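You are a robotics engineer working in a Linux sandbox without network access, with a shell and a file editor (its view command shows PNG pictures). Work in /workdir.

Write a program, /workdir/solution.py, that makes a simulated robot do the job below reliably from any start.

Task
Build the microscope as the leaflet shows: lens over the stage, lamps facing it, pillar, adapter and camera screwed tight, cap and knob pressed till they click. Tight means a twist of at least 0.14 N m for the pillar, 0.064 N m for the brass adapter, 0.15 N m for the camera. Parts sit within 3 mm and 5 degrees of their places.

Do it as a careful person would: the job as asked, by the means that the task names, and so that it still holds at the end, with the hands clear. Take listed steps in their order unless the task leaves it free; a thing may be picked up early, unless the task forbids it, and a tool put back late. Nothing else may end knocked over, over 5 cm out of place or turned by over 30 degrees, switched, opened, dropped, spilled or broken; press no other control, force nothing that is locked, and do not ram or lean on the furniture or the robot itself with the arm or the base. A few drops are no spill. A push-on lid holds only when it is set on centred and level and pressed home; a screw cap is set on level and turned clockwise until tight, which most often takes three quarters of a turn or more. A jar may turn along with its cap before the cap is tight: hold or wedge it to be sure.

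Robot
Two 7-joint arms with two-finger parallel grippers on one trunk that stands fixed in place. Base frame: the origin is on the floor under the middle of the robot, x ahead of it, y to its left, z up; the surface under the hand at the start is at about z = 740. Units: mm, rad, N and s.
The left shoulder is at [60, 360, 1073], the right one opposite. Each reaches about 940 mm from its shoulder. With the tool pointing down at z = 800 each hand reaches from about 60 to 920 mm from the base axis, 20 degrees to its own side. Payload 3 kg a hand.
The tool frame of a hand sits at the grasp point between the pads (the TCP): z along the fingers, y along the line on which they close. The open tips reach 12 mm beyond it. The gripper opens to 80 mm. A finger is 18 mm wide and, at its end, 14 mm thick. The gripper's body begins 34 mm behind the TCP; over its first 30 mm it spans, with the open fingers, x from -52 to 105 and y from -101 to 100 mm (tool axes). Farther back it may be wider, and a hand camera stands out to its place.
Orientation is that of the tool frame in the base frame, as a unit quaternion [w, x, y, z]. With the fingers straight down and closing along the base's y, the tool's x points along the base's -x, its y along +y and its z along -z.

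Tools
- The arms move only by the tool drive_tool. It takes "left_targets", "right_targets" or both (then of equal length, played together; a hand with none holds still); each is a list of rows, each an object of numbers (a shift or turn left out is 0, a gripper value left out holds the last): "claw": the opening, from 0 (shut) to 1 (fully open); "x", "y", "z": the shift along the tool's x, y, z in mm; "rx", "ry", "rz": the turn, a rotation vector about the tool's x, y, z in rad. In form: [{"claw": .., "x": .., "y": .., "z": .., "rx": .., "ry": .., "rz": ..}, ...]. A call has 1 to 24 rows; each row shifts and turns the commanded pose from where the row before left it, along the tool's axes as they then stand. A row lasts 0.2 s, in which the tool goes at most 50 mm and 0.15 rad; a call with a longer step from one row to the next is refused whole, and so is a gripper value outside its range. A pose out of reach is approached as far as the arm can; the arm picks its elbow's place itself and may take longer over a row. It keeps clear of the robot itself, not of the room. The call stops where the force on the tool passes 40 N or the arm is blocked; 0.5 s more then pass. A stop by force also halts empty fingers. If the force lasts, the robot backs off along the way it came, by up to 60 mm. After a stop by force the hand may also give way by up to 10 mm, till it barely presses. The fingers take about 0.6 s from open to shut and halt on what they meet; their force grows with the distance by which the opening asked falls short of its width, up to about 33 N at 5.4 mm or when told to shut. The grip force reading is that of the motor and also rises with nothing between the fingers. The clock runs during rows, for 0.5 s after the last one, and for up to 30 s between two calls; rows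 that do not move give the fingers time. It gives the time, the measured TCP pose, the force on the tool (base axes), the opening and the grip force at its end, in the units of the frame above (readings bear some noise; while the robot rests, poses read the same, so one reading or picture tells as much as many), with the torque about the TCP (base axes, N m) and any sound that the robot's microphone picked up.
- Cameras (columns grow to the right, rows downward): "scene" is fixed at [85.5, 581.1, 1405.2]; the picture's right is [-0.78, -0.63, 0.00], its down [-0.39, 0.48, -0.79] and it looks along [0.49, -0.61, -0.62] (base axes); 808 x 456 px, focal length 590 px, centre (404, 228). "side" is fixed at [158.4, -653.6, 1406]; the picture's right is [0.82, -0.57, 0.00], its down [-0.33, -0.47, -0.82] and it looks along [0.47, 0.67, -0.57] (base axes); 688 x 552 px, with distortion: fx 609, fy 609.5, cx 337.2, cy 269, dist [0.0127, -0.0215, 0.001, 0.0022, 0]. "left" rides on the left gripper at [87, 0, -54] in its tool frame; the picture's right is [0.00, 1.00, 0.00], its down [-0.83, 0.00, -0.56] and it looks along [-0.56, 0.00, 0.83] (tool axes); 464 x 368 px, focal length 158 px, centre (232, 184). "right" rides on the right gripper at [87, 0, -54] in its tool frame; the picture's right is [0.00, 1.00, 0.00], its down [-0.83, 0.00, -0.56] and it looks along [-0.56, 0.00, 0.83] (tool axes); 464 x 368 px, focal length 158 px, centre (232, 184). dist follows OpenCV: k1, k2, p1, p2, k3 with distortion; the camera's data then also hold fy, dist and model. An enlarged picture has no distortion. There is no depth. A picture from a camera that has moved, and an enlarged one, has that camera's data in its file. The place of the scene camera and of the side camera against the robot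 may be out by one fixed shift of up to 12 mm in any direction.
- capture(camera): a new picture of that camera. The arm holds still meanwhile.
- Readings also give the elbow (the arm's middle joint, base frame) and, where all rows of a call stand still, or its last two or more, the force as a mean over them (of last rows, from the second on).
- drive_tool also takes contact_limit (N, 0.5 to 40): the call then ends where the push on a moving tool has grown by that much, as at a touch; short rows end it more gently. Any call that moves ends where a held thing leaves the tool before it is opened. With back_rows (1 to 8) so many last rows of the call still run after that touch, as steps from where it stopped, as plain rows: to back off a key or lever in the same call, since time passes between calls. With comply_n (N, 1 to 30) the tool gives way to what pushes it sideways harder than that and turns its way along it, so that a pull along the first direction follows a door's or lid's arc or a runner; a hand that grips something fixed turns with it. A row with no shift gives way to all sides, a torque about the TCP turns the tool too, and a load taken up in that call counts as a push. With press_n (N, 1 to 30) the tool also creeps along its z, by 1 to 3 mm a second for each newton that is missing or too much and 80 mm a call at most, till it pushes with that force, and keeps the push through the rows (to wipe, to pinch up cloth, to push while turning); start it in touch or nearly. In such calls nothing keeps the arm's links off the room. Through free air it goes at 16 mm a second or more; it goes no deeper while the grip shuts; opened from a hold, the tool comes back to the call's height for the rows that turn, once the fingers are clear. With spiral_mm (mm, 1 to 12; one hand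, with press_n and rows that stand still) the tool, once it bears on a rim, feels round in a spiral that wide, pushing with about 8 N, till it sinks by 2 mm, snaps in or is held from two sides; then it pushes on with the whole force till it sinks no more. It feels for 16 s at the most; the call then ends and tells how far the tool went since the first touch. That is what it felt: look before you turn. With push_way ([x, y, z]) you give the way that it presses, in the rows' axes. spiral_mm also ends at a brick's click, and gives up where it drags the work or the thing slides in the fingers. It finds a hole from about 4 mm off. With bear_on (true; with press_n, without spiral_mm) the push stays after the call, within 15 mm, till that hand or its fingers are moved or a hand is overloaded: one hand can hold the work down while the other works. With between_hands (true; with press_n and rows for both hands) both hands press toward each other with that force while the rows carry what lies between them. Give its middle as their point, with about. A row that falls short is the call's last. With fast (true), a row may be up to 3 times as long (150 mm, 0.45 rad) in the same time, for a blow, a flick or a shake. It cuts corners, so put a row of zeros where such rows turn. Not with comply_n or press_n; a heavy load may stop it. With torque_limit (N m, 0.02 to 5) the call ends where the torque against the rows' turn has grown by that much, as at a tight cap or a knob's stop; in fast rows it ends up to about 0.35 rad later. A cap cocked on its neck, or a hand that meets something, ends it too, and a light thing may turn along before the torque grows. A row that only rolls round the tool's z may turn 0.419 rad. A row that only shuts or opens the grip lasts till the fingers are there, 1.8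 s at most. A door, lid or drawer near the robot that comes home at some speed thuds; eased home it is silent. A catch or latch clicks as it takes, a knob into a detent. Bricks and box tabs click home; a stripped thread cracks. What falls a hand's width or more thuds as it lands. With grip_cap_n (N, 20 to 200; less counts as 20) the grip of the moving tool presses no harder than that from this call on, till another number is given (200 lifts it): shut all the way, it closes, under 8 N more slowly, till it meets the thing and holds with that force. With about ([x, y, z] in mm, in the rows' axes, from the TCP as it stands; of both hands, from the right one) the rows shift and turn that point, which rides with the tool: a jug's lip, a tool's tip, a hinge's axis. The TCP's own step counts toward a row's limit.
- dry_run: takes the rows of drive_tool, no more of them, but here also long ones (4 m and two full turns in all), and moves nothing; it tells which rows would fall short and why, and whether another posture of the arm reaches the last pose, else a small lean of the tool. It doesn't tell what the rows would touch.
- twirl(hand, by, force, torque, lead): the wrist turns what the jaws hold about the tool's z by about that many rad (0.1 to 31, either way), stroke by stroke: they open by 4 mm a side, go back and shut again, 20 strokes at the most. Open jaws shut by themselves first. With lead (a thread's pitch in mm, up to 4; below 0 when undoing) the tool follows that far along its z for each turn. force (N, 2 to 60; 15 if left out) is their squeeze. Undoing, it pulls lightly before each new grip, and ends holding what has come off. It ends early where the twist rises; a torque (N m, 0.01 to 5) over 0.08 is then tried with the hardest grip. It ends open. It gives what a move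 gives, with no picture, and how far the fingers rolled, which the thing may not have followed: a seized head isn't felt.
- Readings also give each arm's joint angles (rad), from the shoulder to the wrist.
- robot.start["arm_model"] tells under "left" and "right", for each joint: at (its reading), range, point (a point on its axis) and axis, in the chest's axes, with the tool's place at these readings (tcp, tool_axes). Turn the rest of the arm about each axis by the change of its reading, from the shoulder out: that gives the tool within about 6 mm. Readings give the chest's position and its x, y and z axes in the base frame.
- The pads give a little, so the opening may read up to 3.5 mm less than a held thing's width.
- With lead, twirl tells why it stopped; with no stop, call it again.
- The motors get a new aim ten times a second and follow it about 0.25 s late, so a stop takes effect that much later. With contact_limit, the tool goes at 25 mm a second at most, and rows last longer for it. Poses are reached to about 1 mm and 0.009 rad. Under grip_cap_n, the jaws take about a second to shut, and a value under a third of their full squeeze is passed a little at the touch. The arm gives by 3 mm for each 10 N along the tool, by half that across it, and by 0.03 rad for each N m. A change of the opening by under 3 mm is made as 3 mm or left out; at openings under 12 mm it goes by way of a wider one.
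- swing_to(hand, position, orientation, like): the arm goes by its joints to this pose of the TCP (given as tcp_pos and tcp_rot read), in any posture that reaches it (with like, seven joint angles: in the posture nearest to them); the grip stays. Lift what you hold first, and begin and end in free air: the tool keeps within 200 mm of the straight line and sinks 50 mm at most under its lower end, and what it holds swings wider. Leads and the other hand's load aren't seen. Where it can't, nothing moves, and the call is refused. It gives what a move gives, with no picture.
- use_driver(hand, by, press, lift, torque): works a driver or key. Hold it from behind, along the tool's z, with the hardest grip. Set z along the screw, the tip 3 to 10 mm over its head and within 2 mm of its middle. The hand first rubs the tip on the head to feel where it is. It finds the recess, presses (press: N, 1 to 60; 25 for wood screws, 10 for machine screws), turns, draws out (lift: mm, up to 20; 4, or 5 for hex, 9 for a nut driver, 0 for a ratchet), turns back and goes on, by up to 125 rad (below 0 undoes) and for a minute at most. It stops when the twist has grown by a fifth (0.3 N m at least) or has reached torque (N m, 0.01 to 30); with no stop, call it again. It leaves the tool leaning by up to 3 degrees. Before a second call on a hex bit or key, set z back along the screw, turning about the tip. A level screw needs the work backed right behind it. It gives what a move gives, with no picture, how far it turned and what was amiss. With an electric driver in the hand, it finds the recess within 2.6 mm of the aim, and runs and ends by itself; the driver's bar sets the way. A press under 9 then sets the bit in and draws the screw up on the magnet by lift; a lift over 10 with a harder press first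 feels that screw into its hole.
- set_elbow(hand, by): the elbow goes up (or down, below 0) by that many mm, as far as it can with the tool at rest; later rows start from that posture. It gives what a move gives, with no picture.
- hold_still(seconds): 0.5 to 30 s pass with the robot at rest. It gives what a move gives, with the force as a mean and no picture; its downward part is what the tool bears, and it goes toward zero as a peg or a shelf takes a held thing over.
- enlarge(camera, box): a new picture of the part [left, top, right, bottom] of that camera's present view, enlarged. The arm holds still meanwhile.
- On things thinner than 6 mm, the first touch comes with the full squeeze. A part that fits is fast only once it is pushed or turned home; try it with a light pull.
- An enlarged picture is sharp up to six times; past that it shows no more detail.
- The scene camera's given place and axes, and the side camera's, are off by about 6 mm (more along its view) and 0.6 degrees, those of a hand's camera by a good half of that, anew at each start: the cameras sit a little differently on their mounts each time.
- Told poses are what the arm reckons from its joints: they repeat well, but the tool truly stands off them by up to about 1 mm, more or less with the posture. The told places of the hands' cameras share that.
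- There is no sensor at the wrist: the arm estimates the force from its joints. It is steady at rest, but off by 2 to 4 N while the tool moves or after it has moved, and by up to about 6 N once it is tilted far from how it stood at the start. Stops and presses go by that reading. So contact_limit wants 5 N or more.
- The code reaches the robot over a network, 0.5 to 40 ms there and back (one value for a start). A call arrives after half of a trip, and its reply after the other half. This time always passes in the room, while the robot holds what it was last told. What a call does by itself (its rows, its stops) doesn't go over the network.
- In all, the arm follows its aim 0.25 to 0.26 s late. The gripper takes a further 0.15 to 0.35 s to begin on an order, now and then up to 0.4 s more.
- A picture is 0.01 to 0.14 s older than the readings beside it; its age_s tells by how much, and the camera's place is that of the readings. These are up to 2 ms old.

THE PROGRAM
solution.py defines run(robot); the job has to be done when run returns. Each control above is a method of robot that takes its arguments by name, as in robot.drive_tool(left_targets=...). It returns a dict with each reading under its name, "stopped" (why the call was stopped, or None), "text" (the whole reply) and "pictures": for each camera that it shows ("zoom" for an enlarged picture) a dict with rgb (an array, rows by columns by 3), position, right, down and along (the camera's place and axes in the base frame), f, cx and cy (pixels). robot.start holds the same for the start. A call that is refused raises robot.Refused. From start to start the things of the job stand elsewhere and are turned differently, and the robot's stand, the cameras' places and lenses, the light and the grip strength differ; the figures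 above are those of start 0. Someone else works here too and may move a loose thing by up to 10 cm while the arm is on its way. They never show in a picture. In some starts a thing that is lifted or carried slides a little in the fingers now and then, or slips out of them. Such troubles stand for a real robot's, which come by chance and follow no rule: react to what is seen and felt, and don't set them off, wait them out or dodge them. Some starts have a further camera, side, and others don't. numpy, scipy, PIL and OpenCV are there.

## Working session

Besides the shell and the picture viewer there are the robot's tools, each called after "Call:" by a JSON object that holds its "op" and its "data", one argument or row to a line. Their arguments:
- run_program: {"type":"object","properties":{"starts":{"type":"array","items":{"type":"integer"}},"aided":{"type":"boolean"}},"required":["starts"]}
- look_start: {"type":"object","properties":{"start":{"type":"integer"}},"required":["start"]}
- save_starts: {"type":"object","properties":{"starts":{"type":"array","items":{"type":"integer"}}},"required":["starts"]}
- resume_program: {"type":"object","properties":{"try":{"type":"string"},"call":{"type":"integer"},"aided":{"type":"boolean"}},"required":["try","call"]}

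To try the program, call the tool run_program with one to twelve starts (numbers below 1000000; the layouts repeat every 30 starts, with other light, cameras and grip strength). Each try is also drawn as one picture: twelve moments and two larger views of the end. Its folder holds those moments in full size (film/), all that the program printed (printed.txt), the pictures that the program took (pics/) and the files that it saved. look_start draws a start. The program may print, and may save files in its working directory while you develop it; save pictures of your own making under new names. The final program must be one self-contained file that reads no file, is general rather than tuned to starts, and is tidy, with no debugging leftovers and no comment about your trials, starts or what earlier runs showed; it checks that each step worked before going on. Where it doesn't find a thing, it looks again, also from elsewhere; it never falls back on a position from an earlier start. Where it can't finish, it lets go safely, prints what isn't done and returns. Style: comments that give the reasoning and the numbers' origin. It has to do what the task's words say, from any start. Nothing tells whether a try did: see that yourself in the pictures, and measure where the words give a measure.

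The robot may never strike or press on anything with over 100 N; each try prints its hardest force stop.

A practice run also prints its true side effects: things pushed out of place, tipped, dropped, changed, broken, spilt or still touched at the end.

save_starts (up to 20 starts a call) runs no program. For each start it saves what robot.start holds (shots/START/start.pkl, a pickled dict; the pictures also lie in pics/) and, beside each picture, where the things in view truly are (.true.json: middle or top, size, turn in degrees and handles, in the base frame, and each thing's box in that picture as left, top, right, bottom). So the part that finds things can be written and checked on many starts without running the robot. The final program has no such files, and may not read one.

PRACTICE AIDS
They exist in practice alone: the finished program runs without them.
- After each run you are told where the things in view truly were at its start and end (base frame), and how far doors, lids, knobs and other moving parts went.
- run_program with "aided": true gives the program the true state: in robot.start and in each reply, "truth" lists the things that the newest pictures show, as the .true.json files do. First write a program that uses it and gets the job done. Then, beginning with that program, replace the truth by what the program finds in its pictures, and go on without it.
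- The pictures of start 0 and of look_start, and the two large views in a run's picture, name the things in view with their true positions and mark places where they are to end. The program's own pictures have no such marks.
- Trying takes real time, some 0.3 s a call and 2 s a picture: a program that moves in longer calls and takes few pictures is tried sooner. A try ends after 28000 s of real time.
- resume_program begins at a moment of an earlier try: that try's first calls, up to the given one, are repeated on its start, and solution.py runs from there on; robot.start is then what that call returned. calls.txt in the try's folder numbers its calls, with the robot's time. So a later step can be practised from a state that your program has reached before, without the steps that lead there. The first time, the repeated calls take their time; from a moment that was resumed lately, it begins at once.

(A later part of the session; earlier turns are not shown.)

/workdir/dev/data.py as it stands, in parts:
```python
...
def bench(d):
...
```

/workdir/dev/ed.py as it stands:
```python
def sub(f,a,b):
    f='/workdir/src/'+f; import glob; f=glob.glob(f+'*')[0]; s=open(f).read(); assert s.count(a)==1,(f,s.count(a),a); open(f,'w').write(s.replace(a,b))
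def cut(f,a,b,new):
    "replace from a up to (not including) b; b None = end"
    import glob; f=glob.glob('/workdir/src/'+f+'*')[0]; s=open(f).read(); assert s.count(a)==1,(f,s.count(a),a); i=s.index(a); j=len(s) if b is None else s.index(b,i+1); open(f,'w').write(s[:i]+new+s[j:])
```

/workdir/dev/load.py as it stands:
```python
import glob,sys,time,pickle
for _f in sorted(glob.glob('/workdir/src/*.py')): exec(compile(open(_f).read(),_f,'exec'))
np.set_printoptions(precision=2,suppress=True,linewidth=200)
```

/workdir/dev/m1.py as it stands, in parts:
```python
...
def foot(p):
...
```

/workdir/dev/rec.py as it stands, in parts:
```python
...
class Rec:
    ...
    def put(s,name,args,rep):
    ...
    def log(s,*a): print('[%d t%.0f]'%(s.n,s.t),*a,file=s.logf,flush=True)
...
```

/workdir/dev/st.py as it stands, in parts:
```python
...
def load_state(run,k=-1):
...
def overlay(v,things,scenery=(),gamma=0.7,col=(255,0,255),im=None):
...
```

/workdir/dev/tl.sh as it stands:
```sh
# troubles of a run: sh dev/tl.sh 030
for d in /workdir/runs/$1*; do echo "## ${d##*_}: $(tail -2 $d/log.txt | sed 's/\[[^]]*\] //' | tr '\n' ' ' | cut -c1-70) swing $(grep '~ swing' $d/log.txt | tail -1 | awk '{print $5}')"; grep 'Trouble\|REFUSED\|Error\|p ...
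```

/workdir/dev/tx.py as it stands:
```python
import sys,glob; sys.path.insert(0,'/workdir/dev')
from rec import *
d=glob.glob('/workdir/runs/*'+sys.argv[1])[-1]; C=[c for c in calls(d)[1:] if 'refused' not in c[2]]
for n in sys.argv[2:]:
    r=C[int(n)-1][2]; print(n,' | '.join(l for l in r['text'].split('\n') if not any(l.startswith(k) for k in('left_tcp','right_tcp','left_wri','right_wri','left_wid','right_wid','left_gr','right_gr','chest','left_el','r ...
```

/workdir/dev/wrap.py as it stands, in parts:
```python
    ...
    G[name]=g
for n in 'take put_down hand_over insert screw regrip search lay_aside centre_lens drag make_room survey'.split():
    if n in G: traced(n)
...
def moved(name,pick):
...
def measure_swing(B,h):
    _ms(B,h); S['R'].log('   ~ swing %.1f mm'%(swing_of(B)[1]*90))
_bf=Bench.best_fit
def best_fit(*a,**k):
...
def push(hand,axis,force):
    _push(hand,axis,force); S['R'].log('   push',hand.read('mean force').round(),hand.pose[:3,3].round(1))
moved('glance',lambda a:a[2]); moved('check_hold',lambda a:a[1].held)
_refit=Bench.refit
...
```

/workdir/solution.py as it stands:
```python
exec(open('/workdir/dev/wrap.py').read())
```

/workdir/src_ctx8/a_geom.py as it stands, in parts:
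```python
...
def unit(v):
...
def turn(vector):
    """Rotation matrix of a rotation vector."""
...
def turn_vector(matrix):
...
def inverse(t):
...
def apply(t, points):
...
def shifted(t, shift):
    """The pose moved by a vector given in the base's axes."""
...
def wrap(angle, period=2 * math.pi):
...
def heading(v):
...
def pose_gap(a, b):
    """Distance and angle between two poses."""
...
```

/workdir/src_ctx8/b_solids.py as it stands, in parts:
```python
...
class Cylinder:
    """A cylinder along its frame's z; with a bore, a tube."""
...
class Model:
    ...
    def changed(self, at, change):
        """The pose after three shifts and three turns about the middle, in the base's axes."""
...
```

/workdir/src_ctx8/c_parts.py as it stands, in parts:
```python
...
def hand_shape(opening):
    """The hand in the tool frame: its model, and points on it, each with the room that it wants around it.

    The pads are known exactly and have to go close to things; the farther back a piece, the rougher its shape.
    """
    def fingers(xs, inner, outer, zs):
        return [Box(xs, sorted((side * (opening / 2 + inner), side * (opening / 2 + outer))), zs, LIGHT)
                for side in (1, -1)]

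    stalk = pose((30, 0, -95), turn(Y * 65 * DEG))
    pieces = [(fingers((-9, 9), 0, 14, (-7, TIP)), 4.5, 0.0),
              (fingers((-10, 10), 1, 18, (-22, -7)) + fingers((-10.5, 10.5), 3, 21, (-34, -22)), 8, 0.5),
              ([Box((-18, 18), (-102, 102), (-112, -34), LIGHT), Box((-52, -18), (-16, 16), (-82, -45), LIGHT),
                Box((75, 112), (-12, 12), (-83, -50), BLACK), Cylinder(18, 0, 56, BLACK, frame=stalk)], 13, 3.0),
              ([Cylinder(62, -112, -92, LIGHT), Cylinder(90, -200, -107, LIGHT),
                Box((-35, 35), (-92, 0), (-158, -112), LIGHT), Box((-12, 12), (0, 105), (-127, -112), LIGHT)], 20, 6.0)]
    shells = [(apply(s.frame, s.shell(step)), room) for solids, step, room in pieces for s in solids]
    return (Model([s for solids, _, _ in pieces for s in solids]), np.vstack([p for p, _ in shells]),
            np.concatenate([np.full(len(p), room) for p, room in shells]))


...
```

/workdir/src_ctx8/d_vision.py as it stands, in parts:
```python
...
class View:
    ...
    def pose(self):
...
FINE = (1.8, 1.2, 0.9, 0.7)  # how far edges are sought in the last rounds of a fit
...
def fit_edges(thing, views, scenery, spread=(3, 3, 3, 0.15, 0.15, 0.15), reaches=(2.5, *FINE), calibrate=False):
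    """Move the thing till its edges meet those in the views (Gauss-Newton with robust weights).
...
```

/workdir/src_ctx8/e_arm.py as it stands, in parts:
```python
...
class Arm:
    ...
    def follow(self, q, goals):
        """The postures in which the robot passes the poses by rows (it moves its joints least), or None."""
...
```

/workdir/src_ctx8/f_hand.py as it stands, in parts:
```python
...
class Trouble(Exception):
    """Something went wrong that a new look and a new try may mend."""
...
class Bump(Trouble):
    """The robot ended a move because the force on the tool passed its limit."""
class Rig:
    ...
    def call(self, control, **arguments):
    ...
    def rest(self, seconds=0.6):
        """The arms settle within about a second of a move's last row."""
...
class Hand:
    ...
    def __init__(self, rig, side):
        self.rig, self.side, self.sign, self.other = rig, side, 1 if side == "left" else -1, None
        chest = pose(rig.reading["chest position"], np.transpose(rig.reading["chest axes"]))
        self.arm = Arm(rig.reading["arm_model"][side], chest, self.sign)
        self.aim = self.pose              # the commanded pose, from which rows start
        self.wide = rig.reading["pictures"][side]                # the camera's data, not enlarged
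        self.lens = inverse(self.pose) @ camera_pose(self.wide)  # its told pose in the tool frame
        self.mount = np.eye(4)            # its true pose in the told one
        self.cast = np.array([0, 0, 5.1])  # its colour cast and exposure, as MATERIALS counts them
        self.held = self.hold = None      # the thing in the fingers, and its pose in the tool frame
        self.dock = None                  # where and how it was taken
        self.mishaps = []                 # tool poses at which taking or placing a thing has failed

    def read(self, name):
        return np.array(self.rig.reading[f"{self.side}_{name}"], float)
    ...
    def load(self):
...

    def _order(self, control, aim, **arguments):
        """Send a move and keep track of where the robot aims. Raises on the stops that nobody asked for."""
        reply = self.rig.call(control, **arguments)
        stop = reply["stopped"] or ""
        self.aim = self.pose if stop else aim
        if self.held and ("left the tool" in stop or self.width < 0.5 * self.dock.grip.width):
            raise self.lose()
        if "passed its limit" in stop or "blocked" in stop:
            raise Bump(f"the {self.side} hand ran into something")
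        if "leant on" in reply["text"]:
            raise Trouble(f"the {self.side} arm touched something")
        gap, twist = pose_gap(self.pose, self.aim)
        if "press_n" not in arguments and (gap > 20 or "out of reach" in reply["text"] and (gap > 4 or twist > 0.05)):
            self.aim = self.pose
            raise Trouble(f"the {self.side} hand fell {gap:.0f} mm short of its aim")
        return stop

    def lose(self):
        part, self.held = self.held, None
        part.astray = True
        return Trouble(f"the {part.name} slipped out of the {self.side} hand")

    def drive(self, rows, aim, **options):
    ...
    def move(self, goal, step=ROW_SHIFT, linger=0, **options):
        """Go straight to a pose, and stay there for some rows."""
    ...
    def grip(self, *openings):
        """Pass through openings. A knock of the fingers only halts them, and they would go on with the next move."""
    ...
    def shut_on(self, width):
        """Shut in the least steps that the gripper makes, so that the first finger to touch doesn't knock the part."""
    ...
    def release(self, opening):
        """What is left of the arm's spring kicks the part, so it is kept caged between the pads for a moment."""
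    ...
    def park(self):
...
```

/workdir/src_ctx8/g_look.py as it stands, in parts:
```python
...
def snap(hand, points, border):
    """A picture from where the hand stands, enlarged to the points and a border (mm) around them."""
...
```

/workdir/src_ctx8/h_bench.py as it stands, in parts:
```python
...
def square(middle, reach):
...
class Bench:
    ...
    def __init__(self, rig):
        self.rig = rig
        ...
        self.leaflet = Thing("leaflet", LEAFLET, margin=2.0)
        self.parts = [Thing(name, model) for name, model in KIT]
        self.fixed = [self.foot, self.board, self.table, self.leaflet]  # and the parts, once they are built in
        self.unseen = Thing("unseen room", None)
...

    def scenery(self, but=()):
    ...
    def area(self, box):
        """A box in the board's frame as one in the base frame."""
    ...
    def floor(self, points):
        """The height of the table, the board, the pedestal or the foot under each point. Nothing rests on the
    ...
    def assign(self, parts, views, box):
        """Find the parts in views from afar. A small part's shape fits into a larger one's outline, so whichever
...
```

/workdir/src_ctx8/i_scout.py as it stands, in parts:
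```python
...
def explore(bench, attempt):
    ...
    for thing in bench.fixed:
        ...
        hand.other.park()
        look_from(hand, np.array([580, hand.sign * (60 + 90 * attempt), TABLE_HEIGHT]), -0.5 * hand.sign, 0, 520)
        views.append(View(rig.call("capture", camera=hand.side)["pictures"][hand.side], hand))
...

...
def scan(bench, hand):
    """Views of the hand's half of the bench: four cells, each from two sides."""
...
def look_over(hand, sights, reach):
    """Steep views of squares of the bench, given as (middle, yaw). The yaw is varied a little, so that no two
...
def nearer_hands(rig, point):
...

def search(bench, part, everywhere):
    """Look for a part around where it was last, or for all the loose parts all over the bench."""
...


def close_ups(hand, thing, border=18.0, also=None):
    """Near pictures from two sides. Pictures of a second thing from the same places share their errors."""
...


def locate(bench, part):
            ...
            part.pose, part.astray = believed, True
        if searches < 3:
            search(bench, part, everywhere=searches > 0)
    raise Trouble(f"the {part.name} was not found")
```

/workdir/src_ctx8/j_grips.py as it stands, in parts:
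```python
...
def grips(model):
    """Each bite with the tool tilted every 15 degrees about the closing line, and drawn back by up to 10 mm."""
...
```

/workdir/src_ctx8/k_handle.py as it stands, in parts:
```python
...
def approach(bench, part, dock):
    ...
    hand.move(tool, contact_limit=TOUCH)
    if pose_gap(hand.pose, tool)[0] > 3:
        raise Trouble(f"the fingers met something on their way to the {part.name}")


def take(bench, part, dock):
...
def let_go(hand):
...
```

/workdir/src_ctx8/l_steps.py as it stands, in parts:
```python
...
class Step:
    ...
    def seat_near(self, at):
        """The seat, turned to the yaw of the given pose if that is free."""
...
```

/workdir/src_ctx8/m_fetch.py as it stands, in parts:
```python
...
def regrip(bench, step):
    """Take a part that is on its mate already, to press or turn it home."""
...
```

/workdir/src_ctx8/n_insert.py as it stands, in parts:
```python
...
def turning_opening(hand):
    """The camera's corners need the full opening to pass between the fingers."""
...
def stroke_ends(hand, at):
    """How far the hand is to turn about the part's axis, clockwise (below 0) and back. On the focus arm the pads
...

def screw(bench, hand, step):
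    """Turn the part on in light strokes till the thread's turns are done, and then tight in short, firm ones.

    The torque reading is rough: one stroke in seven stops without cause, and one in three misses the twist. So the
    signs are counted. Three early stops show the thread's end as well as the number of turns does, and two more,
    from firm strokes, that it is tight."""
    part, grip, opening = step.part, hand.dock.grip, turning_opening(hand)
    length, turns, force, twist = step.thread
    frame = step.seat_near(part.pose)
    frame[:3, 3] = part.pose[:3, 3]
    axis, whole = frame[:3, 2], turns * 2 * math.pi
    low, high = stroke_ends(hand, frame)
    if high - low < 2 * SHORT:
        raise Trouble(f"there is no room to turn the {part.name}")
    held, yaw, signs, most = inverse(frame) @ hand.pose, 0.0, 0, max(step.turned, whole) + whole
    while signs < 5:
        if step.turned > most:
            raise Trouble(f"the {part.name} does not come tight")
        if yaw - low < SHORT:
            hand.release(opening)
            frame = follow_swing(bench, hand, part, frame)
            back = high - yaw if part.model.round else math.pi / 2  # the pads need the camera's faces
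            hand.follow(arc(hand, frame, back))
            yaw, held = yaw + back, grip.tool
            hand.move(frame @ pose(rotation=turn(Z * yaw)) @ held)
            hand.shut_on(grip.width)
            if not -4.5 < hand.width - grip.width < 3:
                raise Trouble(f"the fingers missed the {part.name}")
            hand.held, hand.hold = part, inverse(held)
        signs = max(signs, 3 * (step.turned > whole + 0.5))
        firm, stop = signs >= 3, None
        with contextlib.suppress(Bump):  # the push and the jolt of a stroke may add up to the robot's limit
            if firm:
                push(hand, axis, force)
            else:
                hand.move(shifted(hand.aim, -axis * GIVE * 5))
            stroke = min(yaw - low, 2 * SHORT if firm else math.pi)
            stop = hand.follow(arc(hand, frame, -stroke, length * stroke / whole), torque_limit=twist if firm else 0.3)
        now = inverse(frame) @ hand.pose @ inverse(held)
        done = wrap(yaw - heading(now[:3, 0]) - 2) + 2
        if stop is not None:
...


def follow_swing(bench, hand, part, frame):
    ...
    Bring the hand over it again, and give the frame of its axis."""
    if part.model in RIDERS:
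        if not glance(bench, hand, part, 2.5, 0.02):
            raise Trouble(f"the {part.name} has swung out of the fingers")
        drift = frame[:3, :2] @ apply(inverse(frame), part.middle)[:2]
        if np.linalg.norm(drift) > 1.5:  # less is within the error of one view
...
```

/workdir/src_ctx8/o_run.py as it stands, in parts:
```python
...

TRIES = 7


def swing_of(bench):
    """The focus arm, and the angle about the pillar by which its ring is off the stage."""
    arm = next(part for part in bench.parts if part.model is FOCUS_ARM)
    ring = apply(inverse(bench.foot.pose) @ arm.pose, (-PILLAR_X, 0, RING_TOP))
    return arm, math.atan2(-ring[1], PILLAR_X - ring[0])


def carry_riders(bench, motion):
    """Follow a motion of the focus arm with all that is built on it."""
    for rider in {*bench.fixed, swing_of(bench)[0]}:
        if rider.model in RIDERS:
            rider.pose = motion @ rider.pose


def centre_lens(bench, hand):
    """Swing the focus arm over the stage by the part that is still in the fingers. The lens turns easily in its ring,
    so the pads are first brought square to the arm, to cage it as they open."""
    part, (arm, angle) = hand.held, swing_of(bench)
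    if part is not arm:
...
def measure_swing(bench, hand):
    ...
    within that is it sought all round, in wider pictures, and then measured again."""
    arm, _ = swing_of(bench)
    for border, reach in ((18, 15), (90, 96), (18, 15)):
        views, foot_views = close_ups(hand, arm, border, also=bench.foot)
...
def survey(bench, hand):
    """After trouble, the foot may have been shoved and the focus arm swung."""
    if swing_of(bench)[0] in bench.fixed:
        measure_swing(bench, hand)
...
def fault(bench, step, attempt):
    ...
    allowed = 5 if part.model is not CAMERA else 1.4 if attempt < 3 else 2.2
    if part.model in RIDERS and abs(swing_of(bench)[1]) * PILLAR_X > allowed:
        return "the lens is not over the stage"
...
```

```bash
cd /workdir && cat > /tmp/e1.py <<'EOF'
exec(open('/workdir/dev/ed.py').read())
sub('c_', "Cylinder(90, -200, -107, LIGHT)", "Cylinder(90, -295, -107, LIGHT)")
cut('f_', "    def _order(", "    def lose(", '''    def _order(self, control, aim, **arguments):
        """Send a move and keep track of where the robot aims. Raises on the stops that nobody asked for."""
        start, leant = self.pose, self.leaning
        reply = self.rig.call(control, **arguments)
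        stop, self.leaning = reply["stopped"] or "", "leant on" in reply["text"]
        self.aim = self.pose if stop or "press_n" in arguments else aim
        if self.held and ("left the tool" in stop or self.width < 0.5 * self.dock.grip.width):
            raise self.lose()
        if self.leaning and not leant:  # the way that it came is the only one known to be free
            self.mishaps.append(self.dock.at @ self.dock.grip.tool if self.held else self.pose)
            way = (start - self.pose)[:3, 3]
            self.move(shifted(self.pose, unit(way) * min(np.linalg.norm(way), 30)), step=10)
            raise Trouble(f"the {self.side} arm touched something")
        if "passed its limit" in stop or "blocked" in stop:
            raise Bump(f"the {self.side} hand ran into something")
        gap, twist = pose_gap(self.pose, self.aim)
        if gap > 20 or "out of reach" in reply["text"] and (gap > 4 or twist > 0.05):
            self.aim = self.pose
            raise Trouble(f"the {self.side} hand fell {gap:.0f} mm short of its aim")
        return stop

''')
sub('f_', "        self.mishaps = []                 # tool poses at which taking or placing a thing has failed\n",
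 "        self.mishaps = []                 # tool poses at which taking or placing a thing has failed\n        self.leaning = False              # the last move had the arm touch something\n")
EOF
python3 /tmp/e1.py; python3 dev/cl.py 035_start98 608 618 | cut -c1-200; python3 dev/tx.py 035_start98 615 616 617 | sed 's/left_joint[^|]*|//; s/right_joint[^|]*|//' | cut -c1-600
```

```text
608 hold_ l 0  | [ 624.4  136.5 1041. ] yaw135 ax [-39.2 -38.9] F [ 0.  0. -2.] T-0.08 w35.4  
610 drive l 1 x-18.82 y-0.16 z5.99 | [ 624.   135.8 1021.6] yaw135 ax [-39.9 -39.1] F [-0. -0. -2.] T0.09 w35.4  
611 hold_ l 0  | [ 624.   135.8 1021.4] yaw134 ax [-40.  -39.1] F [-1.  1. -1.] T0.24 w35.4  
614 drive l 1 x0.5 y0.19 z-0.15 | [ 623.6  134.9 1022.5] yaw134 ax [-39.9 -39.1] F [ 0. -1. -3.] T0.09 w35.4  
615 drive l 24 x-91.75 y-0.67 z20.62 conta=8.0 | [622.6 134.6 996.1] yaw134 ax [-40. -39.] F [1. 1. 0.] T0.21 w35.4 row  the force on the tool changed b
616 drive l 3  press=8.0 | [622.7 135.  920.4] yaw134 ax [-40. -39.] F [-3.  4.  1.] T0.23 w35.4  
617 drive l 3 x3.12 z-0.69 | [622.8 135.2 922.5] yaw134 ax [-40.1 -38.9] F [-2.  3. -3.] T0.27 w35.4  
618 drive l 5 x113.17 y0.75 z-25.45 | [ 622.8  134.3 1040. ] yaw134 ax [-40.1 -39. ] F [ 1.  0. -3.] T0.12 w35.4  
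615 time: 901.3 |   left joints allow a turn about the tool's z of: [5.236, -1.222] | stopped in row 9 (left hand): the force on the tool changed by as much as was asked; the commanded pose now lies on the row's line, as far along as the tool got
616 time: 913.8 | left_mean force: [-2.61, 3.5, 0.69] |  right_mean force: [-2.19, 0.13, 1.06] |  left joints allow a turn about the tool's z of: [5.061, -1.396]
617 time: 914.9 | left_mean force: [-1.96, 3.19, -2.58] |  right_mean force: [-2.18, 0.18, 1.06] |  left joints allow a turn about the tool's z of: [5.061, -1.396]
```

```bash
cd /workdir && cat > /tmp/e2.py <<'EOF'
exec(open('/workdir/dev/ed.py').read())
cut('i_', "def search(", "def close_ups(", '''def search_bench(bench, but=None):
    """Look for all the loose parts, all over the bench."""
    views = []
    for hand in bench.rig.hands:
        hand.other.park()
        views += scan(bench, hand)
    bench.assign([part for part in bench.parts if part not in [*bench.fixed, but]], views, bench.area(PART_AREA))


def search_around(bench, part):
    """Look for a part within 150 mm of where it was last."""
    middle, hand = np.append(part.middle[:2], bench.floor(part.middle)), nearer_hands(bench.rig, part.middle)[0]
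    hand.other.park()
    if views := look_over(hand, [(middle, yaw) for yaw in (-70, 0, 60)], 150):
        bench.assign([part], views, square(middle, 150))


''')
sub('i_', '''        if searches < 3:
            search(bench, part, everywhere=searches > 0)
''', '''        if searches == 0 and part.pose is not None:
            search_around(bench, part)
        elif searches < 3:
            search_bench(bench)
''')
sub('i_', "(60 + 90 * attempt)", "(60 + 90 * (attempt % 3))")
sub('k_', '''    if pose_gap(hand.pose, tool)[0] > 3:
        raise''', '''    if pose_gap(hand.pose, tool)[0] > 3:
        if not hand.other.held:  # another part may have been moved here
            search_bench(bench, but=part)
        raise''')
sub('h_', '''        self.fixed = [self.foot''', '''        self.focus_arm = next(part for part in self.parts if part.model is FOCUS_ARM)
        self.fixed = [self.foot''')
sub('o_', "TRIES = 7", "TRIES = 9")
cut('o_', "def swing_of(", "def centre_lens(", '''def swing_of(bench):
    """The angle about the pillar by which the focus arm's ring is off the stage."""
    ring = apply(inverse(bench.foot.pose) @ bench.focus_arm.pose, (-PILLAR_X, 0, RING_TOP))
    return math.atan2(-ring[1], PILLAR_X - ring[0])


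def carry_riders(bench, motion):
    """Follow a motion of the focus arm with all that is built on it."""
    for rider in {*bench.fixed, bench.focus_arm}:
        if rider.model in RIDERS:
            rider.pose = motion @ rider.pose


''')
sub('o_', "part, (arm, angle) = hand.held, swing_of(bench)", "part, arm, angle = hand.held, bench.focus_arm, swing_of(bench)")
sub('o_', "    arm, _ = swing_of(bench)\n", "    arm = bench.focus_arm\n")
sub('o_', "if swing_of(bench)[0] in bench.fixed:", "if bench.focus_arm in bench.fixed:")
sub('o_', "abs(swing_of(bench)[1])", "abs(swing_of(bench))")
sub('o_', '''        if part.model in RIDERS:
            centre_lens(bench, hand)
''', '''        if part.model in RIDERS:
            with contextlib.suppress(Bump):  # the inspection will tell what has come of it
                centre_lens(bench, hand)
''')
cut('n_', "def screw(", None, '''def screw(bench, hand, step):
    """Turn the part on in light strokes till the thread's turns are done, and then tight in short, firm ones.

    The torque reading is rough: one stroke in seven stops without cause, and one in three misses the twist. So the
    signs are counted. Three early stops show the thread's end as well as the number of turns does, and two more,
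    from firm strokes, that it is tight."""
    part, (length, turns, force, twist) = step.part, step.thread
    frame = pose(part.pose[:3, 3], step.seat_near(part.pose)[:3, :3])
    axis, whole = frame[:3, 2], turns * 2 * math.pi
    low, high = stroke_ends(hand, frame)
    if high - low < 2 * SHORT:
        raise Trouble(f"there is no room to turn the {part.name}")
    held, yaw, signs, most = inverse(frame) @ hand.pose, 0.0, 0, max(step.turned, whole) + whole
    while signs < 5:
        if step.turned > most:
            raise Trouble(f"the {part.name} does not come tight")
        if yaw - low < SHORT:
            frame, yaw = grip_anew(bench, hand, frame, yaw, low, high)
            held = hand.dock.grip.tool
        signs = max(signs, 3 * (step.turned > whole + 0.5))
        firm, stop = signs >= 3, None
        with contextlib.suppress(Bump):  # the push and the jolt of a stroke may add up to the robot's limit
            if firm:
                push(hand, axis, force)
            else:
                hand.move(shifted(hand.aim, -axis * GIVE * 5))
            stroke = min(yaw - low, 2 * SHORT if firm else math.pi)
            pivot = pose((hand.aim @ inverse(held))[:3, 3], frame[:3, :3])  # the arm's bend doesn't turn along
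            stop = hand.follow(arc(hand, pivot, -stroke, length * stroke / whole), torque_limit=twist if firm else 0.3)
        now = inverse(frame) @ hand.pose @ inverse(held)
        done = wrap(yaw - heading(now[:3, 0]) - 2) + 2
        if stop is not None:
            signs = signs + (firm or done < SHORT) if stop else max(signs - 1, 0)
        if step.turned < whole:
            frame = shifted(frame, -axis * length * done / whole)
        yaw, step.turned = yaw - done, step.turned + max(done, 0.05)
        with contextlib.suppress(Bump):  # unloaded and back on the axis, but no higher than the pads have slid down
            hand.move(frame @ pose(min(now[2, 3], 0) * Z, turn(Z * yaw)) @ held, linger=1)
    step.fast = True


def grip_anew(bench, hand, frame, yaw, low, high):
    """Let go at that yaw about the frame's z, turn back and take hold again. Gives the new frame and yaw.

    Once let go, a part on the focus arm may swing aside and spin, and the open fingers would sweep it away. So the
    hand goes over it first, and brings it back afterward. Along the arm, only the whole foot can have shifted."""
    part, grip, drift = hand.held, hand.dock.grip, np.zeros(3)
    hand.release(turning_opening(hand))
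    if part.model in RIDERS:
        sight_rider(bench, hand, part)
        drift = frame[:3, :2] @ apply(inverse(frame), part.middle)[:2]
        drift *= np.linalg.norm(drift) > 1.5  # less is within the error of one view
    faces = heading((inverse(frame) @ part.pose)[:3, 0])
    start = high if part.model.round else low + SHORT + (faces - low - SHORT) % (math.pi / 2)
    there, turned = shifted(frame, drift), pose(rotation=turn(Z * start)) @ grip.tool
    if drift.any():
        hand.move(shifted(hand.aim, drift))
    hand.follow(arc(hand, there, start - yaw))
    hand.move(there @ turned)
    hand.shut_on(grip.width)
    if not -4.5 < hand.width - grip.width < 3:
        raise Trouble(f"the fingers missed the {part.name}")
    hand.held, hand.hold = part, inverse(grip.tool)
    if drift.any():
        along = bench.foot.pose[:3, 0]
        frame = shifted(frame, along * (drift @ along))
        hand.move(frame @ turned, step=2)
    return frame, start


def sight_rider(bench, hand, part):
    """Measure a part on the focus arm between the open fingers; the lamps stop it within 15 mm to either side."""
    hand.rig.rest()
    model, before, spread = part.model, part.pose, (2.5, 2.5, 1.5, 0.02, 0.02, 0.06)
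    views = [snap(hand, apply(before, model.shell), 25)]
    if fit_edges(part, views, bench.scenery(), spread, (6, 2, *FINE))[0] < SURE + 0.15:
        guesses = [model.changed(before, np.r_[bench.foot.pose[:3, 1] * aside, before[:3, 2] * yaw * DEG])
                   for aside in range(-15, 16, 5) for yaw in ([0] if model.round else range(-45, 45, 15))]
        if bench.best_fit(part, [part.pose] + guesses, views, spread) < 0.8 * SURE:
            part.pose = before
            raise Trouble(f"the {part.name} has swung out of the fingers")
''')
EOF
python3 /tmp/e2.py
python3 - <<'EOF'
s=open('/workdir/dev/wrap.py').read()
s=s.replace("regrip search lay_aside","regrip search_bench search_around lay_aside").replace("swing_of(B)[1]*90","swing_of(B)*90")
s=s.replace("moved('glance',lambda a:a[2]);","moved('glance',lambda a:a[2]); moved('sight_rider',lambda a:a[2]);")
open('/workdir/dev/wrap.py','w').write(s)
EOF
cat dev/rec.py | head -60; sed -n 20,36p src/d_vision.py
```

```text
"""recording proxy and replay (development only)"""
import pickle,cv2,numpy as np,time
class Rec:
    def __init__(s,robot,quiet=False):
        s.r=robot; s.start=robot.start; s.Refused=robot.Refused; s.f=open('calls.pkl','wb'); s.n=0; s.put('start',{},robot.start); s.logf=open('log.txt','w'); s.t=0; s.cpu=time.process_time()
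    def put(s,name,args,rep):
        r=dict(rep)
        if 'pictures' in r:
            keep=r['pictures'] if name in('enlarge','capture','start') else {}
            r['pictures']={k:{**v,'rgb':cv2.imencode('.png',v['rgb'])[1]} for k,v in keep.items()}
        pickle.dump((name,args,r),s.f); s.f.flush()
    def log(s,*a): print('[%d t%.0f]'%(s.n,s.t),*a,file=s.logf,flush=True)
    def __getattr__(s,name):
        def f(**k):
            try: rep=getattr(s.r,name)(**k)
            except s.Refused as x:
                s.put(name,k,{'refused':str(x)}); s.log('REFUSED',name,str(x)[:200]); raise
            s.n+=1; s.t=rep.get('time',s.t); s.put(name,k,rep); return rep
        return f
def calls(d):
    out=[]
    with open(d+'/calls.pkl','rb') as f:
        while True:
            try: c=pickle.load(f)
            except EOFError: break
            out.append(c)
    return out
def pics(r):
    for p in r.get('pictures',{}).values():
        if p['rgb'].ndim<3: p['rgb']=cv2.imdecode(p['rgb'],1)
    return r
class Fake:
    class Refused(Exception): pass
    def __init__(s,start): s.start=pics(start)


class View:
    """A hand camera's picture, with the arms as they stood when it was taken."""

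    def __init__(self, picture, hand):
        self.hand, self.told, self.rgb = hand, camera_pose(picture), picture["rgb"]
        self.f, self.centre = picture["f"], np.array([picture["cx"], picture["cy"]]) - 0.5
        self.size = np.array(self.rgb.shape[1::-1])
        self.arms = hand.body() + hand.other.body()
        self.smooth = cv2.GaussianBlur(self.rgb.astype(np.float32), (0, 0), 0.9)
        self.layers = {}

    @property
    def pose(self):
        return self.told @ self.hand.mount
```

```bash
cd /workdir && cat > /tmp/t1.py <<'EOF'
exec(open('/workdir/dev/st.py').read())
ims=[]
for run,n,name in (('035_start133',981,'camera'),('035_start133',1146,'camera'),('035_start93',1235,'camera'),('035_start93',1273,'camera'),('035_start98',1046,'adapter'),('035_start98',1237,'camera')):
    rig,B,steps=load_state(run,n)
    v=views(run,rig,n,n)[0]; hand=v.hand
    part=[p for p in B.parts if p.name==name][0]
    g=min((g for g in grips(part.model) if g.builds),key=lambda g:g.cost)
    part.pose=hand.pose@inverse(g.tool); part.astray=False; before=part.pose
    rig.rest=lambda *a:None
    globals()['snap']=lambda *a:v
    S={}
    _bf=B.best_fit
    def bf(*a,**k):
        S['s']=_bf(*a,**k); return S['s']
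    B.best_fit=bf
    t=time.time()
    try: sight_rider(B,hand,part); ok='ok'
    except Trouble as e: ok=str(e)
    print(run,n,ok,S,(part.middle-apply(before,part.model.middle)).round(1),np.degrees(turn_vector(part.pose[:3,:3]@before[:3,:3].T)).round(1),'%.1fs'%(time.time()-t))
    ims.append(overlay(v,[part],B.scenery()))
cv2.imwrite('/tmp/m.png',np.vstack([np.hstack(ims[:3]),np.hstack(ims[3:])])[...,::-1])
EOF
OMP_NUM_THREADS=1 python3 /tmp/t1.py
```

```text
035_start133 981 ok {'s': 0.7901610355006884} [ 2.7  7.1 -0. ] [-1.  -0.2 26.4] 1.0s
035_start133 1146 ok {'s': 0.754737697158392} [ -1.9 -10.8  -2.3] [-1.9  0.8 13.9] 1.0s
035_start93 1235 ok {'s': 0.7662689549494752} [ 3.2 -3.9  0.1] [  0.9   1.3 -24.5] 1.1s
035_start93 1273 ok {'s': 0.6839566788617837} [1.9 3.3 0.6] [  0.3  -1.1 -14.7] 1.0s
035_start98 1046 ok {'s': 0.9033930894097283} [ 1.5  7.2 -1.4] [-0.   0.4  2.9] 0.7s
035_start98 1237 ok {'s': 0.7756544871271815} [ 0.8  0.1 -0.1] [  0.5  -1.9 -11.8] 1.1s
```

View /tmp/m.png

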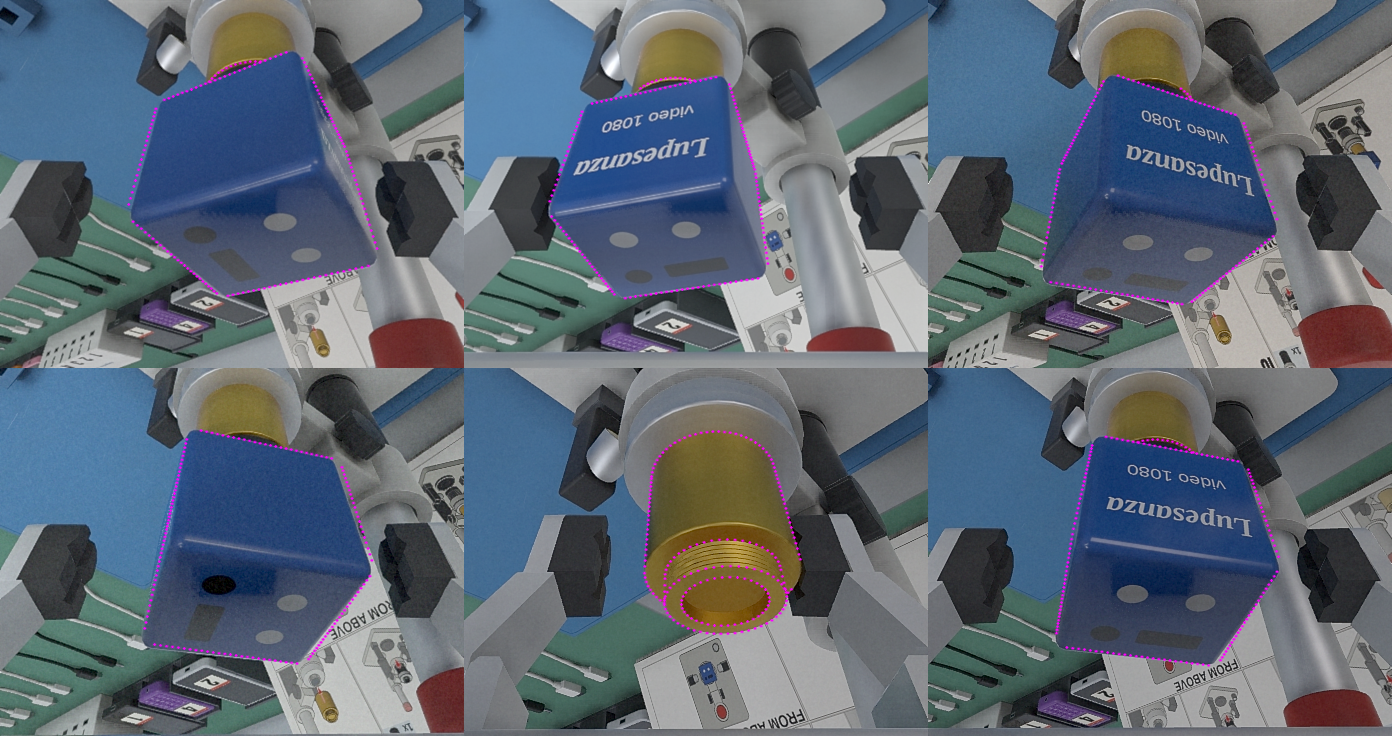

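```bash
cd /workdir && python3 -c "
import json,glob
d=json.load(open('shots/5/pics/000_scene.true.json')); print([t['name'] for t in d['things']], list(d))"; cat >> dev/wrap.py <<'EOF'

def undo_test(robot):
    """aided: after the build, turn the camera anticlockwise under growing pushes and see which joint gives"""
    run0(robot); B=S['bench']; R=S['R']; step=S['steps'][-1]
    def yaws(tag):
        r=R.capture(camera='scene'); t=r['truth']; t=t['things'] if isinstance(t,dict) else t
        R.log('TRUE',tag,{x['name']:x['yaw'] for x in t if any(k in x['name'] for k in('lens','adapter','camera'))})
    try:
        yaws('end')
        hand=regrip(B,step); part=step.part
        frame=pose(part.pose[:3,3],step.seat_near(part.pose)[:3,:3]); axis=frame[:3,2]; held=inverse(frame)@hand.pose
        low,high=stroke_ends(hand,frame); R.log('ends',low,high)
        hand.follow(arc(hand,frame,low)); yaw=low; yaws('wound')
        for force in (8,12,16,20,24,28):
            with contextlib.suppress(Bump):
                push(hand,axis,force+1.5)
                hand.follow(arc(hand,pose((hand.aim@inverse(held))[:3,3],frame[:3,:3]),14*DEG),)
            yaw+=14*DEG; yaws('push %d F %.0f'%(force,hand.read('wrist_force')[2]))
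            with contextlib.suppress(Bump): hand.move(frame@pose(rotation=turn(Z*yaw))@held,linger=1)
        let_go(hand)
    except Exception: R.log(traceback.format_exc())
run0=run
EOF
python3 - <<'EOF'
s=open('/workdir/dev/rec.py').read()
s=s.replace("s.put(name,k,rep); return rep","""s.put(name,k,rep)
            if rep.get('truth') and name in('enlarge','capture'):
                t=rep['truth']; t=t['things'] if isinstance(t,dict) else t
                with open('truth.txt','a') as h: print(s.n,{x['name']:x.get('yaw') for x in t if any(w in x['name'] for w in('lens','adapter','camera','pillar','foot','base'))},file=h)
            return rep""")
open('/workdir/dev/rec.py','w').write(s)
EOF
printf "exec(open('/workdir/dev/wrap.py').read())\nrun=undo_test\n" > solution.py
```

```text
['stage disc', 'lamp', 'lamp', 'height sleeve', 'focus arm', 'zoom lens', 'dimmer knob', 'pillar', 'pillar cap', 'brass adapter', 'camera', 'white charging lead', 'small flat plug', 'wide plug', 'microscope foot', 'microscope work board'] ['time_s', 'things']
```

Call:
{"op": "run_program", "data": {
  "starts": [138,122,135,133],
  "aided": true
}}

```text
start 138: the program ran to its end; ended at 1861 s after 1355 calls; force stops 1, the hardest at 40 N; side effects: none; picture: runs/036_start138/film.png
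truly, at the start (base frame, mm): stage disc middle [393.0, 125.0, 761.0], turned -90.0 degrees; lamp middle [494.0, -142.0, 757.0], turned -155.0 degrees; lamp middle [349.0, -297.0, 757.0], turned 70.0 degrees; height sleeve middle [627.0, 262.0, 783.0], turned -126.0 degrees; focus arm middle [507.0, 203.0, 765.0], turned 176.0 degrees; zoom lens middle [692.0, -19.0, 763.0], turned 111.0 degrees; dimmer knob middle [434.0, 272.0, 756.0], turned 147.0 degrees; pillar middle [593.0, 115.0, 837.0], turned -90.0 degrees; pillar cap middle [339.0, -236.0, 753.0], turned -130.0 degrees; brass adapter middle [600.0, -269.0, 766.0], turned -119.0 degrees; camera middle [374.0, -89.0, 771.0], turned 98.0 degrees; white charging lead middle [617.0, -410.0, 742.0]; small flat plug middle [716.0, -384.0, 744.0], turned -90.0 degrees; wide plug middle [717.0, -436.0, 744.0], turned -90.0 degrees; black charging lead middle [618.0, -534.0, 742.0]; round pin plug middle [720.0, -508.0, 744.0], turned -90.0 degrees
truly, at the end (base frame, mm): stage disc middle [483.0, -15.0, 765.0], turned -39.0 degrees; lamp middle [484.0, 37.0, 796.0], turned -90.0 degrees; lamp middle [483.0, -67.0, 796.0], turned 89.0 degrees; height sleeve middle [574.0, -15.0, 803.0], turned -110.0 degrees; focus arm middle [525.0, -15.0, 854.0], turned -90.0 degrees; zoom lens middle [484.0, -16.0, 833.0], turned -71.0 degrees; dimmer knob middle [436.0, 39.0, 775.0], turned -50.0 degrees; pillar middle [574.0, -15.0, 857.0], turned -11.0 degrees; pillar cap middle [574.0, -15.0, 945.0], turned -117.0 degrees; brass adapter middle [482.0, -16.0, 882.0], turned 97.0 degrees; camera middle [481.0, -16.0, 917.0], turned 39.0 degrees; microscope foot middle [512.0, -15.0, 764.0], turned -90.0 degrees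; microscope work board middle [494.0, -15.0, 751.0], turned -90.0 degrees; microscope leaflet middle [826.0, 10.0, 873.0], turned -94.0 degrees

start 122: the program ran to its end; ended at 1832 s after 1350 calls; force stops 2, the hardest at 40 N; side effects: none; picture: runs/036_start122/film.png
truly, at the start (base frame, mm): stage disc middle [393.0, 225.0, 761.0], turned -90.0 degrees; lamp middle [332.0, 115.0, 754.0], turned -165.0 degrees; lamp middle [563.0, -176.0, 757.0], turned -11.0 degrees; height sleeve middle [676.0, 339.0, 775.0], turned 150.0 degrees; focus arm middle [504.0, 312.0, 765.0], turned 12.0 degrees; zoom lens middle [432.0, -57.0, 784.0], turned -101.0 degrees; dimmer knob middle [367.0, 301.0, 756.0], turned -161.0 degrees; pillar middle [593.0, 215.0, 837.0], turned -90.0 degrees; pillar cap middle [630.0, -231.0, 753.0], turned 15.0 degrees; brass adapter middle [642.0, -142.0, 766.0], turned -167.0 degrees; camera middle [540.0, -64.0, 771.0], turned -52.0 degrees; white charging lead middle [617.0, -310.0, 742.0]; small flat plug middle [716.0, -284.0, 744.0], turned -90.0 degrees; wide plug middle [717.0, -336.0, 744.0], turned -90.0 degrees; microscope leaflet middle [843.0, 71.0, 873.0], turned -92.0 degrees; microscope foot middle [508.0, 85.0, 764.0], turned -90.0 degrees
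truly, at the end (base frame, mm): stage disc middle [489.0, 84.0, 765.0], turned -135.0 degrees; lamp middle [490.0, 136.0, 796.0], turned -91.0 degrees; lamp middle [489.0, 32.0, 796.0], turned 89.0 degrees; height sleeve middle [579.0, 83.0, 803.0], turned 119.0 degrees; focus arm middle [531.0, 84.0, 854.0], turned -92.0 degrees; zoom lens middle [490.0, 86.0, 833.0], turned 109.0 degrees; dimmer knob middle [442.0, 138.0, 775.0], turned -24.0 degrees; pillar middle [579.0, 83.0, 857.0], turned -4.0 degrees; pillar cap middle [579.0, 83.0, 945.0], turned -40.0 degrees; brass adapter middle [488.0, 86.0, 882.0], turned 155.0 degrees; camera middle [487.0, 86.0, 917.0], turned -141.0 degrees; microscope foot middle [517.0, 84.0, 764.0], turned -91.0 degrees; microscope work board middle [494.0, 85.0, 751.0], turned -90.0 degrees; microscope leaflet middle [843.0, 71.0, 873.0], turned -92.0 degrees

start 135: the program ran to its end; ended at 1786 s after 1354 calls; force stops 0; side effects: none; picture: runs/036_start135/film.png
truly, at the start (base frame, mm): stage disc middle [393.0, 175.0, 761.0], turned -90.0 degrees; lamp middle [327.0, 113.0, 753.0], turned -163.0 degrees; lamp middle [338.0, -202.0, 770.0], turned -34.0 degrees; height sleeve middle [641.0, 319.0, 783.0], turned -105.0 degrees; focus arm middle [530.0, 364.0, 763.0], turned -173.0 degrees; zoom lens middle [352.0, -26.0, 784.0], turned 83.0 degrees; dimmer knob middle [417.0, 284.0, 756.0], turned -89.0 degrees; pillar middle [593.0, 165.0, 837.0], turned -90.0 degrees; pillar cap middle [596.0, -201.0, 755.0], turned -93.0 degrees; brass adapter middle [595.0, -288.0, 762.0], turned -76.0 degrees; camera middle [611.0, -134.0, 771.0], turned 115.0 degrees; small flat plug middle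 [716.0, -334.0, 744.0], turned -90.0 degrees; white charging lead middle [617.0, -360.0, 742.0]; wide plug middle [717.0, -386.0, 744.0], turned -90.0 degrees; microscope foot middle [508.0, 35.0, 764.0], turned -90.0 degrees; silver phone middle [851.0, -355.0, 772.0], turned -90.0 degrees
truly, at the end (base frame, mm): stage disc middle [483.0, 34.0, 765.0], turned -41.0 degrees; lamp middle [483.0, 87.0, 796.0], turned -90.0 degrees; lamp middle [484.0, -18.0, 796.0], turned 90.0 degrees; height sleeve middle [574.0, 35.0, 803.0], turned -131.0 degrees; focus arm middle [525.0, 36.0, 854.0], turned -91.0 degrees; zoom lens middle [484.0, 36.0, 833.0], turned 105.0 degrees; dimmer knob middle [436.0, 89.0, 775.0], turned 88.0 degrees; pillar middle [574.0, 35.0, 857.0], turned -9.0 degrees; pillar cap middle [574.0, 35.0, 945.0], turned -134.0 degrees; brass adapter middle [483.0, 36.0, 882.0], turned 110.0 degrees; camera middle [482.0, 36.0, 917.0], turned 39.0 degrees; microscope foot middle [512.0, 35.0, 764.0], turned -90.0 degrees; microscope work board middle [494.0, 35.0, 751.0], turned -90.0 degrees; microscope leaflet middle [817.0, 135.0, 873.0], turned -91.0 degrees

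start 133: the program ran to its end; ended at 1938 s after 1401 calls; force stops 4, the hardest at 40 N; side effects: none; picture: runs/036_start133/film.png
truly, at the start (base frame, mm): stage disc middle [493.0, 175.0, 761.0], turned -90.0 degrees; lamp middle [757.0, -77.0, 753.0], turned -70.0 degrees; lamp middle [688.0, -244.0, 757.0], turned 65.0 degrees; height sleeve middle [775.0, 268.0, 775.0], turned -82.0 degrees; focus arm middle [627.0, 275.0, 765.0], turned 110.0 degrees; zoom lens middle [640.0, -89.0, 784.0], turned 123.0 degrees; dimmer knob middle [446.0, 255.0, 756.0], turned 154.0 degrees; pillar middle [693.0, 165.0, 837.0], turned -90.0 degrees; pillar cap middle [779.0, -268.0, 747.0], turned 19.0 degrees; brass adapter middle [698.0, -198.0, 766.0], turned -102.0 degrees; camera middle [547.0, -119.0, 771.0], turned -27.0 degrees; microscope foot middle [608.0, 35.0, 764.0], turned -90.0 degrees; microscope work board middle [593.0, 35.0, 751.0], turned -90.0 degrees; white charging lead middle [717.0, -360.0, 742.0]; black charging lead middle [718.0, -484.0, 742.0]; small flat plug middle [816.0, -334.0, 744.0], turned -90.0 degrees
truly, at the end (base frame, mm): stage disc middle [590.0, 39.0, 765.0], turned -45.0 degrees; lamp middle [590.0, 91.0, 796.0], turned -91.0 degrees; lamp middle [589.0, -13.0, 796.0], turned 89.0 degrees; height sleeve middle [680.0, 38.0, 803.0], turned -134.0 degrees; focus arm middle [631.0, 39.0, 854.0], turned -91.0 degrees; zoom lens middle [590.0, 40.0, 833.0], turned -126.0 degrees; dimmer knob middle [543.0, 93.0, 775.0], turned -43.0 degrees; pillar middle [680.0, 38.0, 857.0], turned 9.0 degrees; pillar cap middle [680.0, 38.0, 945.0], turned 29.0 degrees; brass adapter middle [589.0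, 40.0, 882.0], turned 5.0 degrees; camera middle [588.0, 40.0, 917.0], turned -141.0 degrees; microscope foot middle [618.0, 39.0, 764.0], turned -91.0 degrees; microscope work board middle [594.0, 36.0, 751.0], turned -90.0 degrees; microscope leaflet middle [933.0, 0.0, 873.0], turned -88.0 degrees
```

```bash
cd /workdir && sh dev/tl.sh 036 120; for s in 138 122 135 133; do echo "## $s"; grep 'TRUE\|ends\|Error' runs/036_start$s/log.txt | cut -c1-150 | sed "s/'//g; s/zoom //; s/brass //"; done
```

```text
## start122:    push [-1. -0. 26.] [487.   86.  928.9] TRUE push 28 F 26 {'zoom len swing -0.7
[1084] ! r [489.8 86.2 931.8] F [ 2. 1. -1.] w46.8 LIMIT
[1109] ! r [486.3 85.9 930.8] F [ 2. -0. -1.] w43.7 LIMIT
[1156] the lens is not over the stage.
[1206] the lens is not over the stage.
## start133:    push [-3.  1. 28.] [587.5  39.  929.7] TRUE push 28 F 28 {'zoom len swing 0.8
[740] ! r [ 702.3 -195.5 977.3] F [ 0. -1. -2.] w2.1 stopped (right hand): the held thing left the tool; the commanded p
[740] the adapter slipped out of the right hand.
[805] the adapter is not where it was.
[985] ! l [581.3 39.9 890.1] F [1. 2. 0.] w33.7 LIMIT
[1171] ! r [583. 39.5 934.3] F [-1. 2. 1.] w45.2 LIMIT
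[1247] ! r [585.1 38.6 930. ] F [-1. -2. -1.] w43.8 LIMIT
[1252] ! r [585.3 38.3 929.9] F [-1. -2. -1.] w47.1 LIMIT
## start135:    push [-1.  2. 22.] [482.3  34.9 922.5] TRUE push 28 F 21 {'zoom len swing -0.8
[214] the lamp slipped out of the right hand.
[1203] the lens is not over the stage.
## start138:    push [-3.  1. 28.] [481.1 -15.1 928.4] TRUE push 28 F 28 {'zoom len swing 0.7
[875] ! r [480.1 -17.9 888.7] F [-0. 1. 0.] w39.8 LIMIT
## 138
[1301 t1803] TRUE end {lens: -26.0, adapter: 59.0, camera: 1.0}
[1309 t1815] ends -0.8043152109220975 0.7664811158727991
[1311 t1817] TRUE wound {lens: -75.0, adapter: 13.0, camera: -45.0}
[1315 t1820] TRUE push 8 F 8 {lens: -71.0, adapter: 27.0, camera: -31.0}
[1321 t1826] TRUE push 12 F 13 {lens: -70.0, adapter: 41.0, camera: -17.0}
[1327 t1832] TRUE push 16 F 17 {lens: -71.0, adapter: 55.0, camera: -3.0}
[1334 t1839] TRUE push 20 F 23 {lens: -71.0, adapter: 69.0, camera: 11.0}
[1341 t1846] TRUE push 24 F 24 {lens: -71.0, adapter: 83.0, camera: 25.0}
[1349 t1854] TRUE push 28 F 28 {lens: -71.0, adapter: 97.0, camera: 39.0}
## 122
[1294 t1771] TRUE end {lens: 143.0, adapter: 117.0, camera: -180.0}
[1302 t1783] ends -0.7668737121594378 0.8039226146354588
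[1304 t1784] TRUE wound {lens: 96.0, adapter: 72.0, camera: 136.0}
[1308 t1788] TRUE push 8 F 7 {lens: 109.0, adapter: 86.0, camera: 149.0}
[1314 t1793] TRUE push 12 F 11 {lens: 110.0, adapter: 100.0, camera: 163.0}
[1321 t1800] TRUE push 16 F 15 {lens: 110.0, adapter: 114.0, camera: 178.0}
[1328 t1807] TRUE push 20 F 18 {lens: 110.0, adapter: 128.0, camera: -168.0}
[1336 t1815] TRUE push 24 F 21 {lens: 110.0, adapter: 142.0, camera: -155.0}
[1344 t1824] TRUE push 28 F 26 {lens: 110.0, adapter: 156.0, camera: -141.0}
## 135
[1296 t1724] TRUE end {lens: 137.0, adapter: 72.0, camera: 0.0}
[1304 t1734] ends -0.7775817018478464 0.7932146249470502
[1306 t1736] TRUE wound {lens: 91.0, adapter: 27.0, camera: -45.0}
[1310 t1740] TRUE push 8 F 5 {lens: 105.0, adapter: 40.0, camera: -31.0}
[1316 t1745] TRUE push 12 F 11 {lens: 106.0, adapter: 55.0, camera: -17.0}
[1323 t1752] TRUE push 16 F 18 {lens: 106.0, adapter: 69.0, camera: -3.0}
[1330 t1759] TRUE push 20 F 21 {lens: 107.0, adapter: 83.0, camera: 11.0}
[1338 t1767] TRUE push 24 F 22 {lens: 107.0, adapter: 97.0, camera: 25.0}
[1348 t1778] TRUE push 28 F 21 {lens: 105.0, adapter: 110.0, camera: 39.0}
## 133
[1347 t1879] TRUE end {lens: -91.0, adapter: -30.0, camera: -176.0}
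[1355 t1892] ends -0.8457215904140409 0.7250747363808556
[1357 t1894] TRUE wound {lens: -139.0, adapter: -78.0, camera: 135.0}
[1361 t1897] TRUE push 8 F 8 {lens: -127.0, adapter: -65.0, camera: 149.0}
[1367 t1903] TRUE push 12 F 13 {lens: -126.0, adapter: -51.0, camera: 163.0}
[1373 t1908] TRUE push 16 F 14 {lens: -125.0, adapter: -37.0, camera: 177.0}
[1380 t1915] TRUE push 20 F 21 {lens: -126.0, adapter: -23.0, camera: -169.0}
[1387 t1922] TRUE push 24 F 22 {lens: -126.0, adapter: -9.0, camera: -155.0}
[1395 t1931] TRUE push 28 F 28 {lens: -126.0, adapter: 5.0, camera: -141.0}
```

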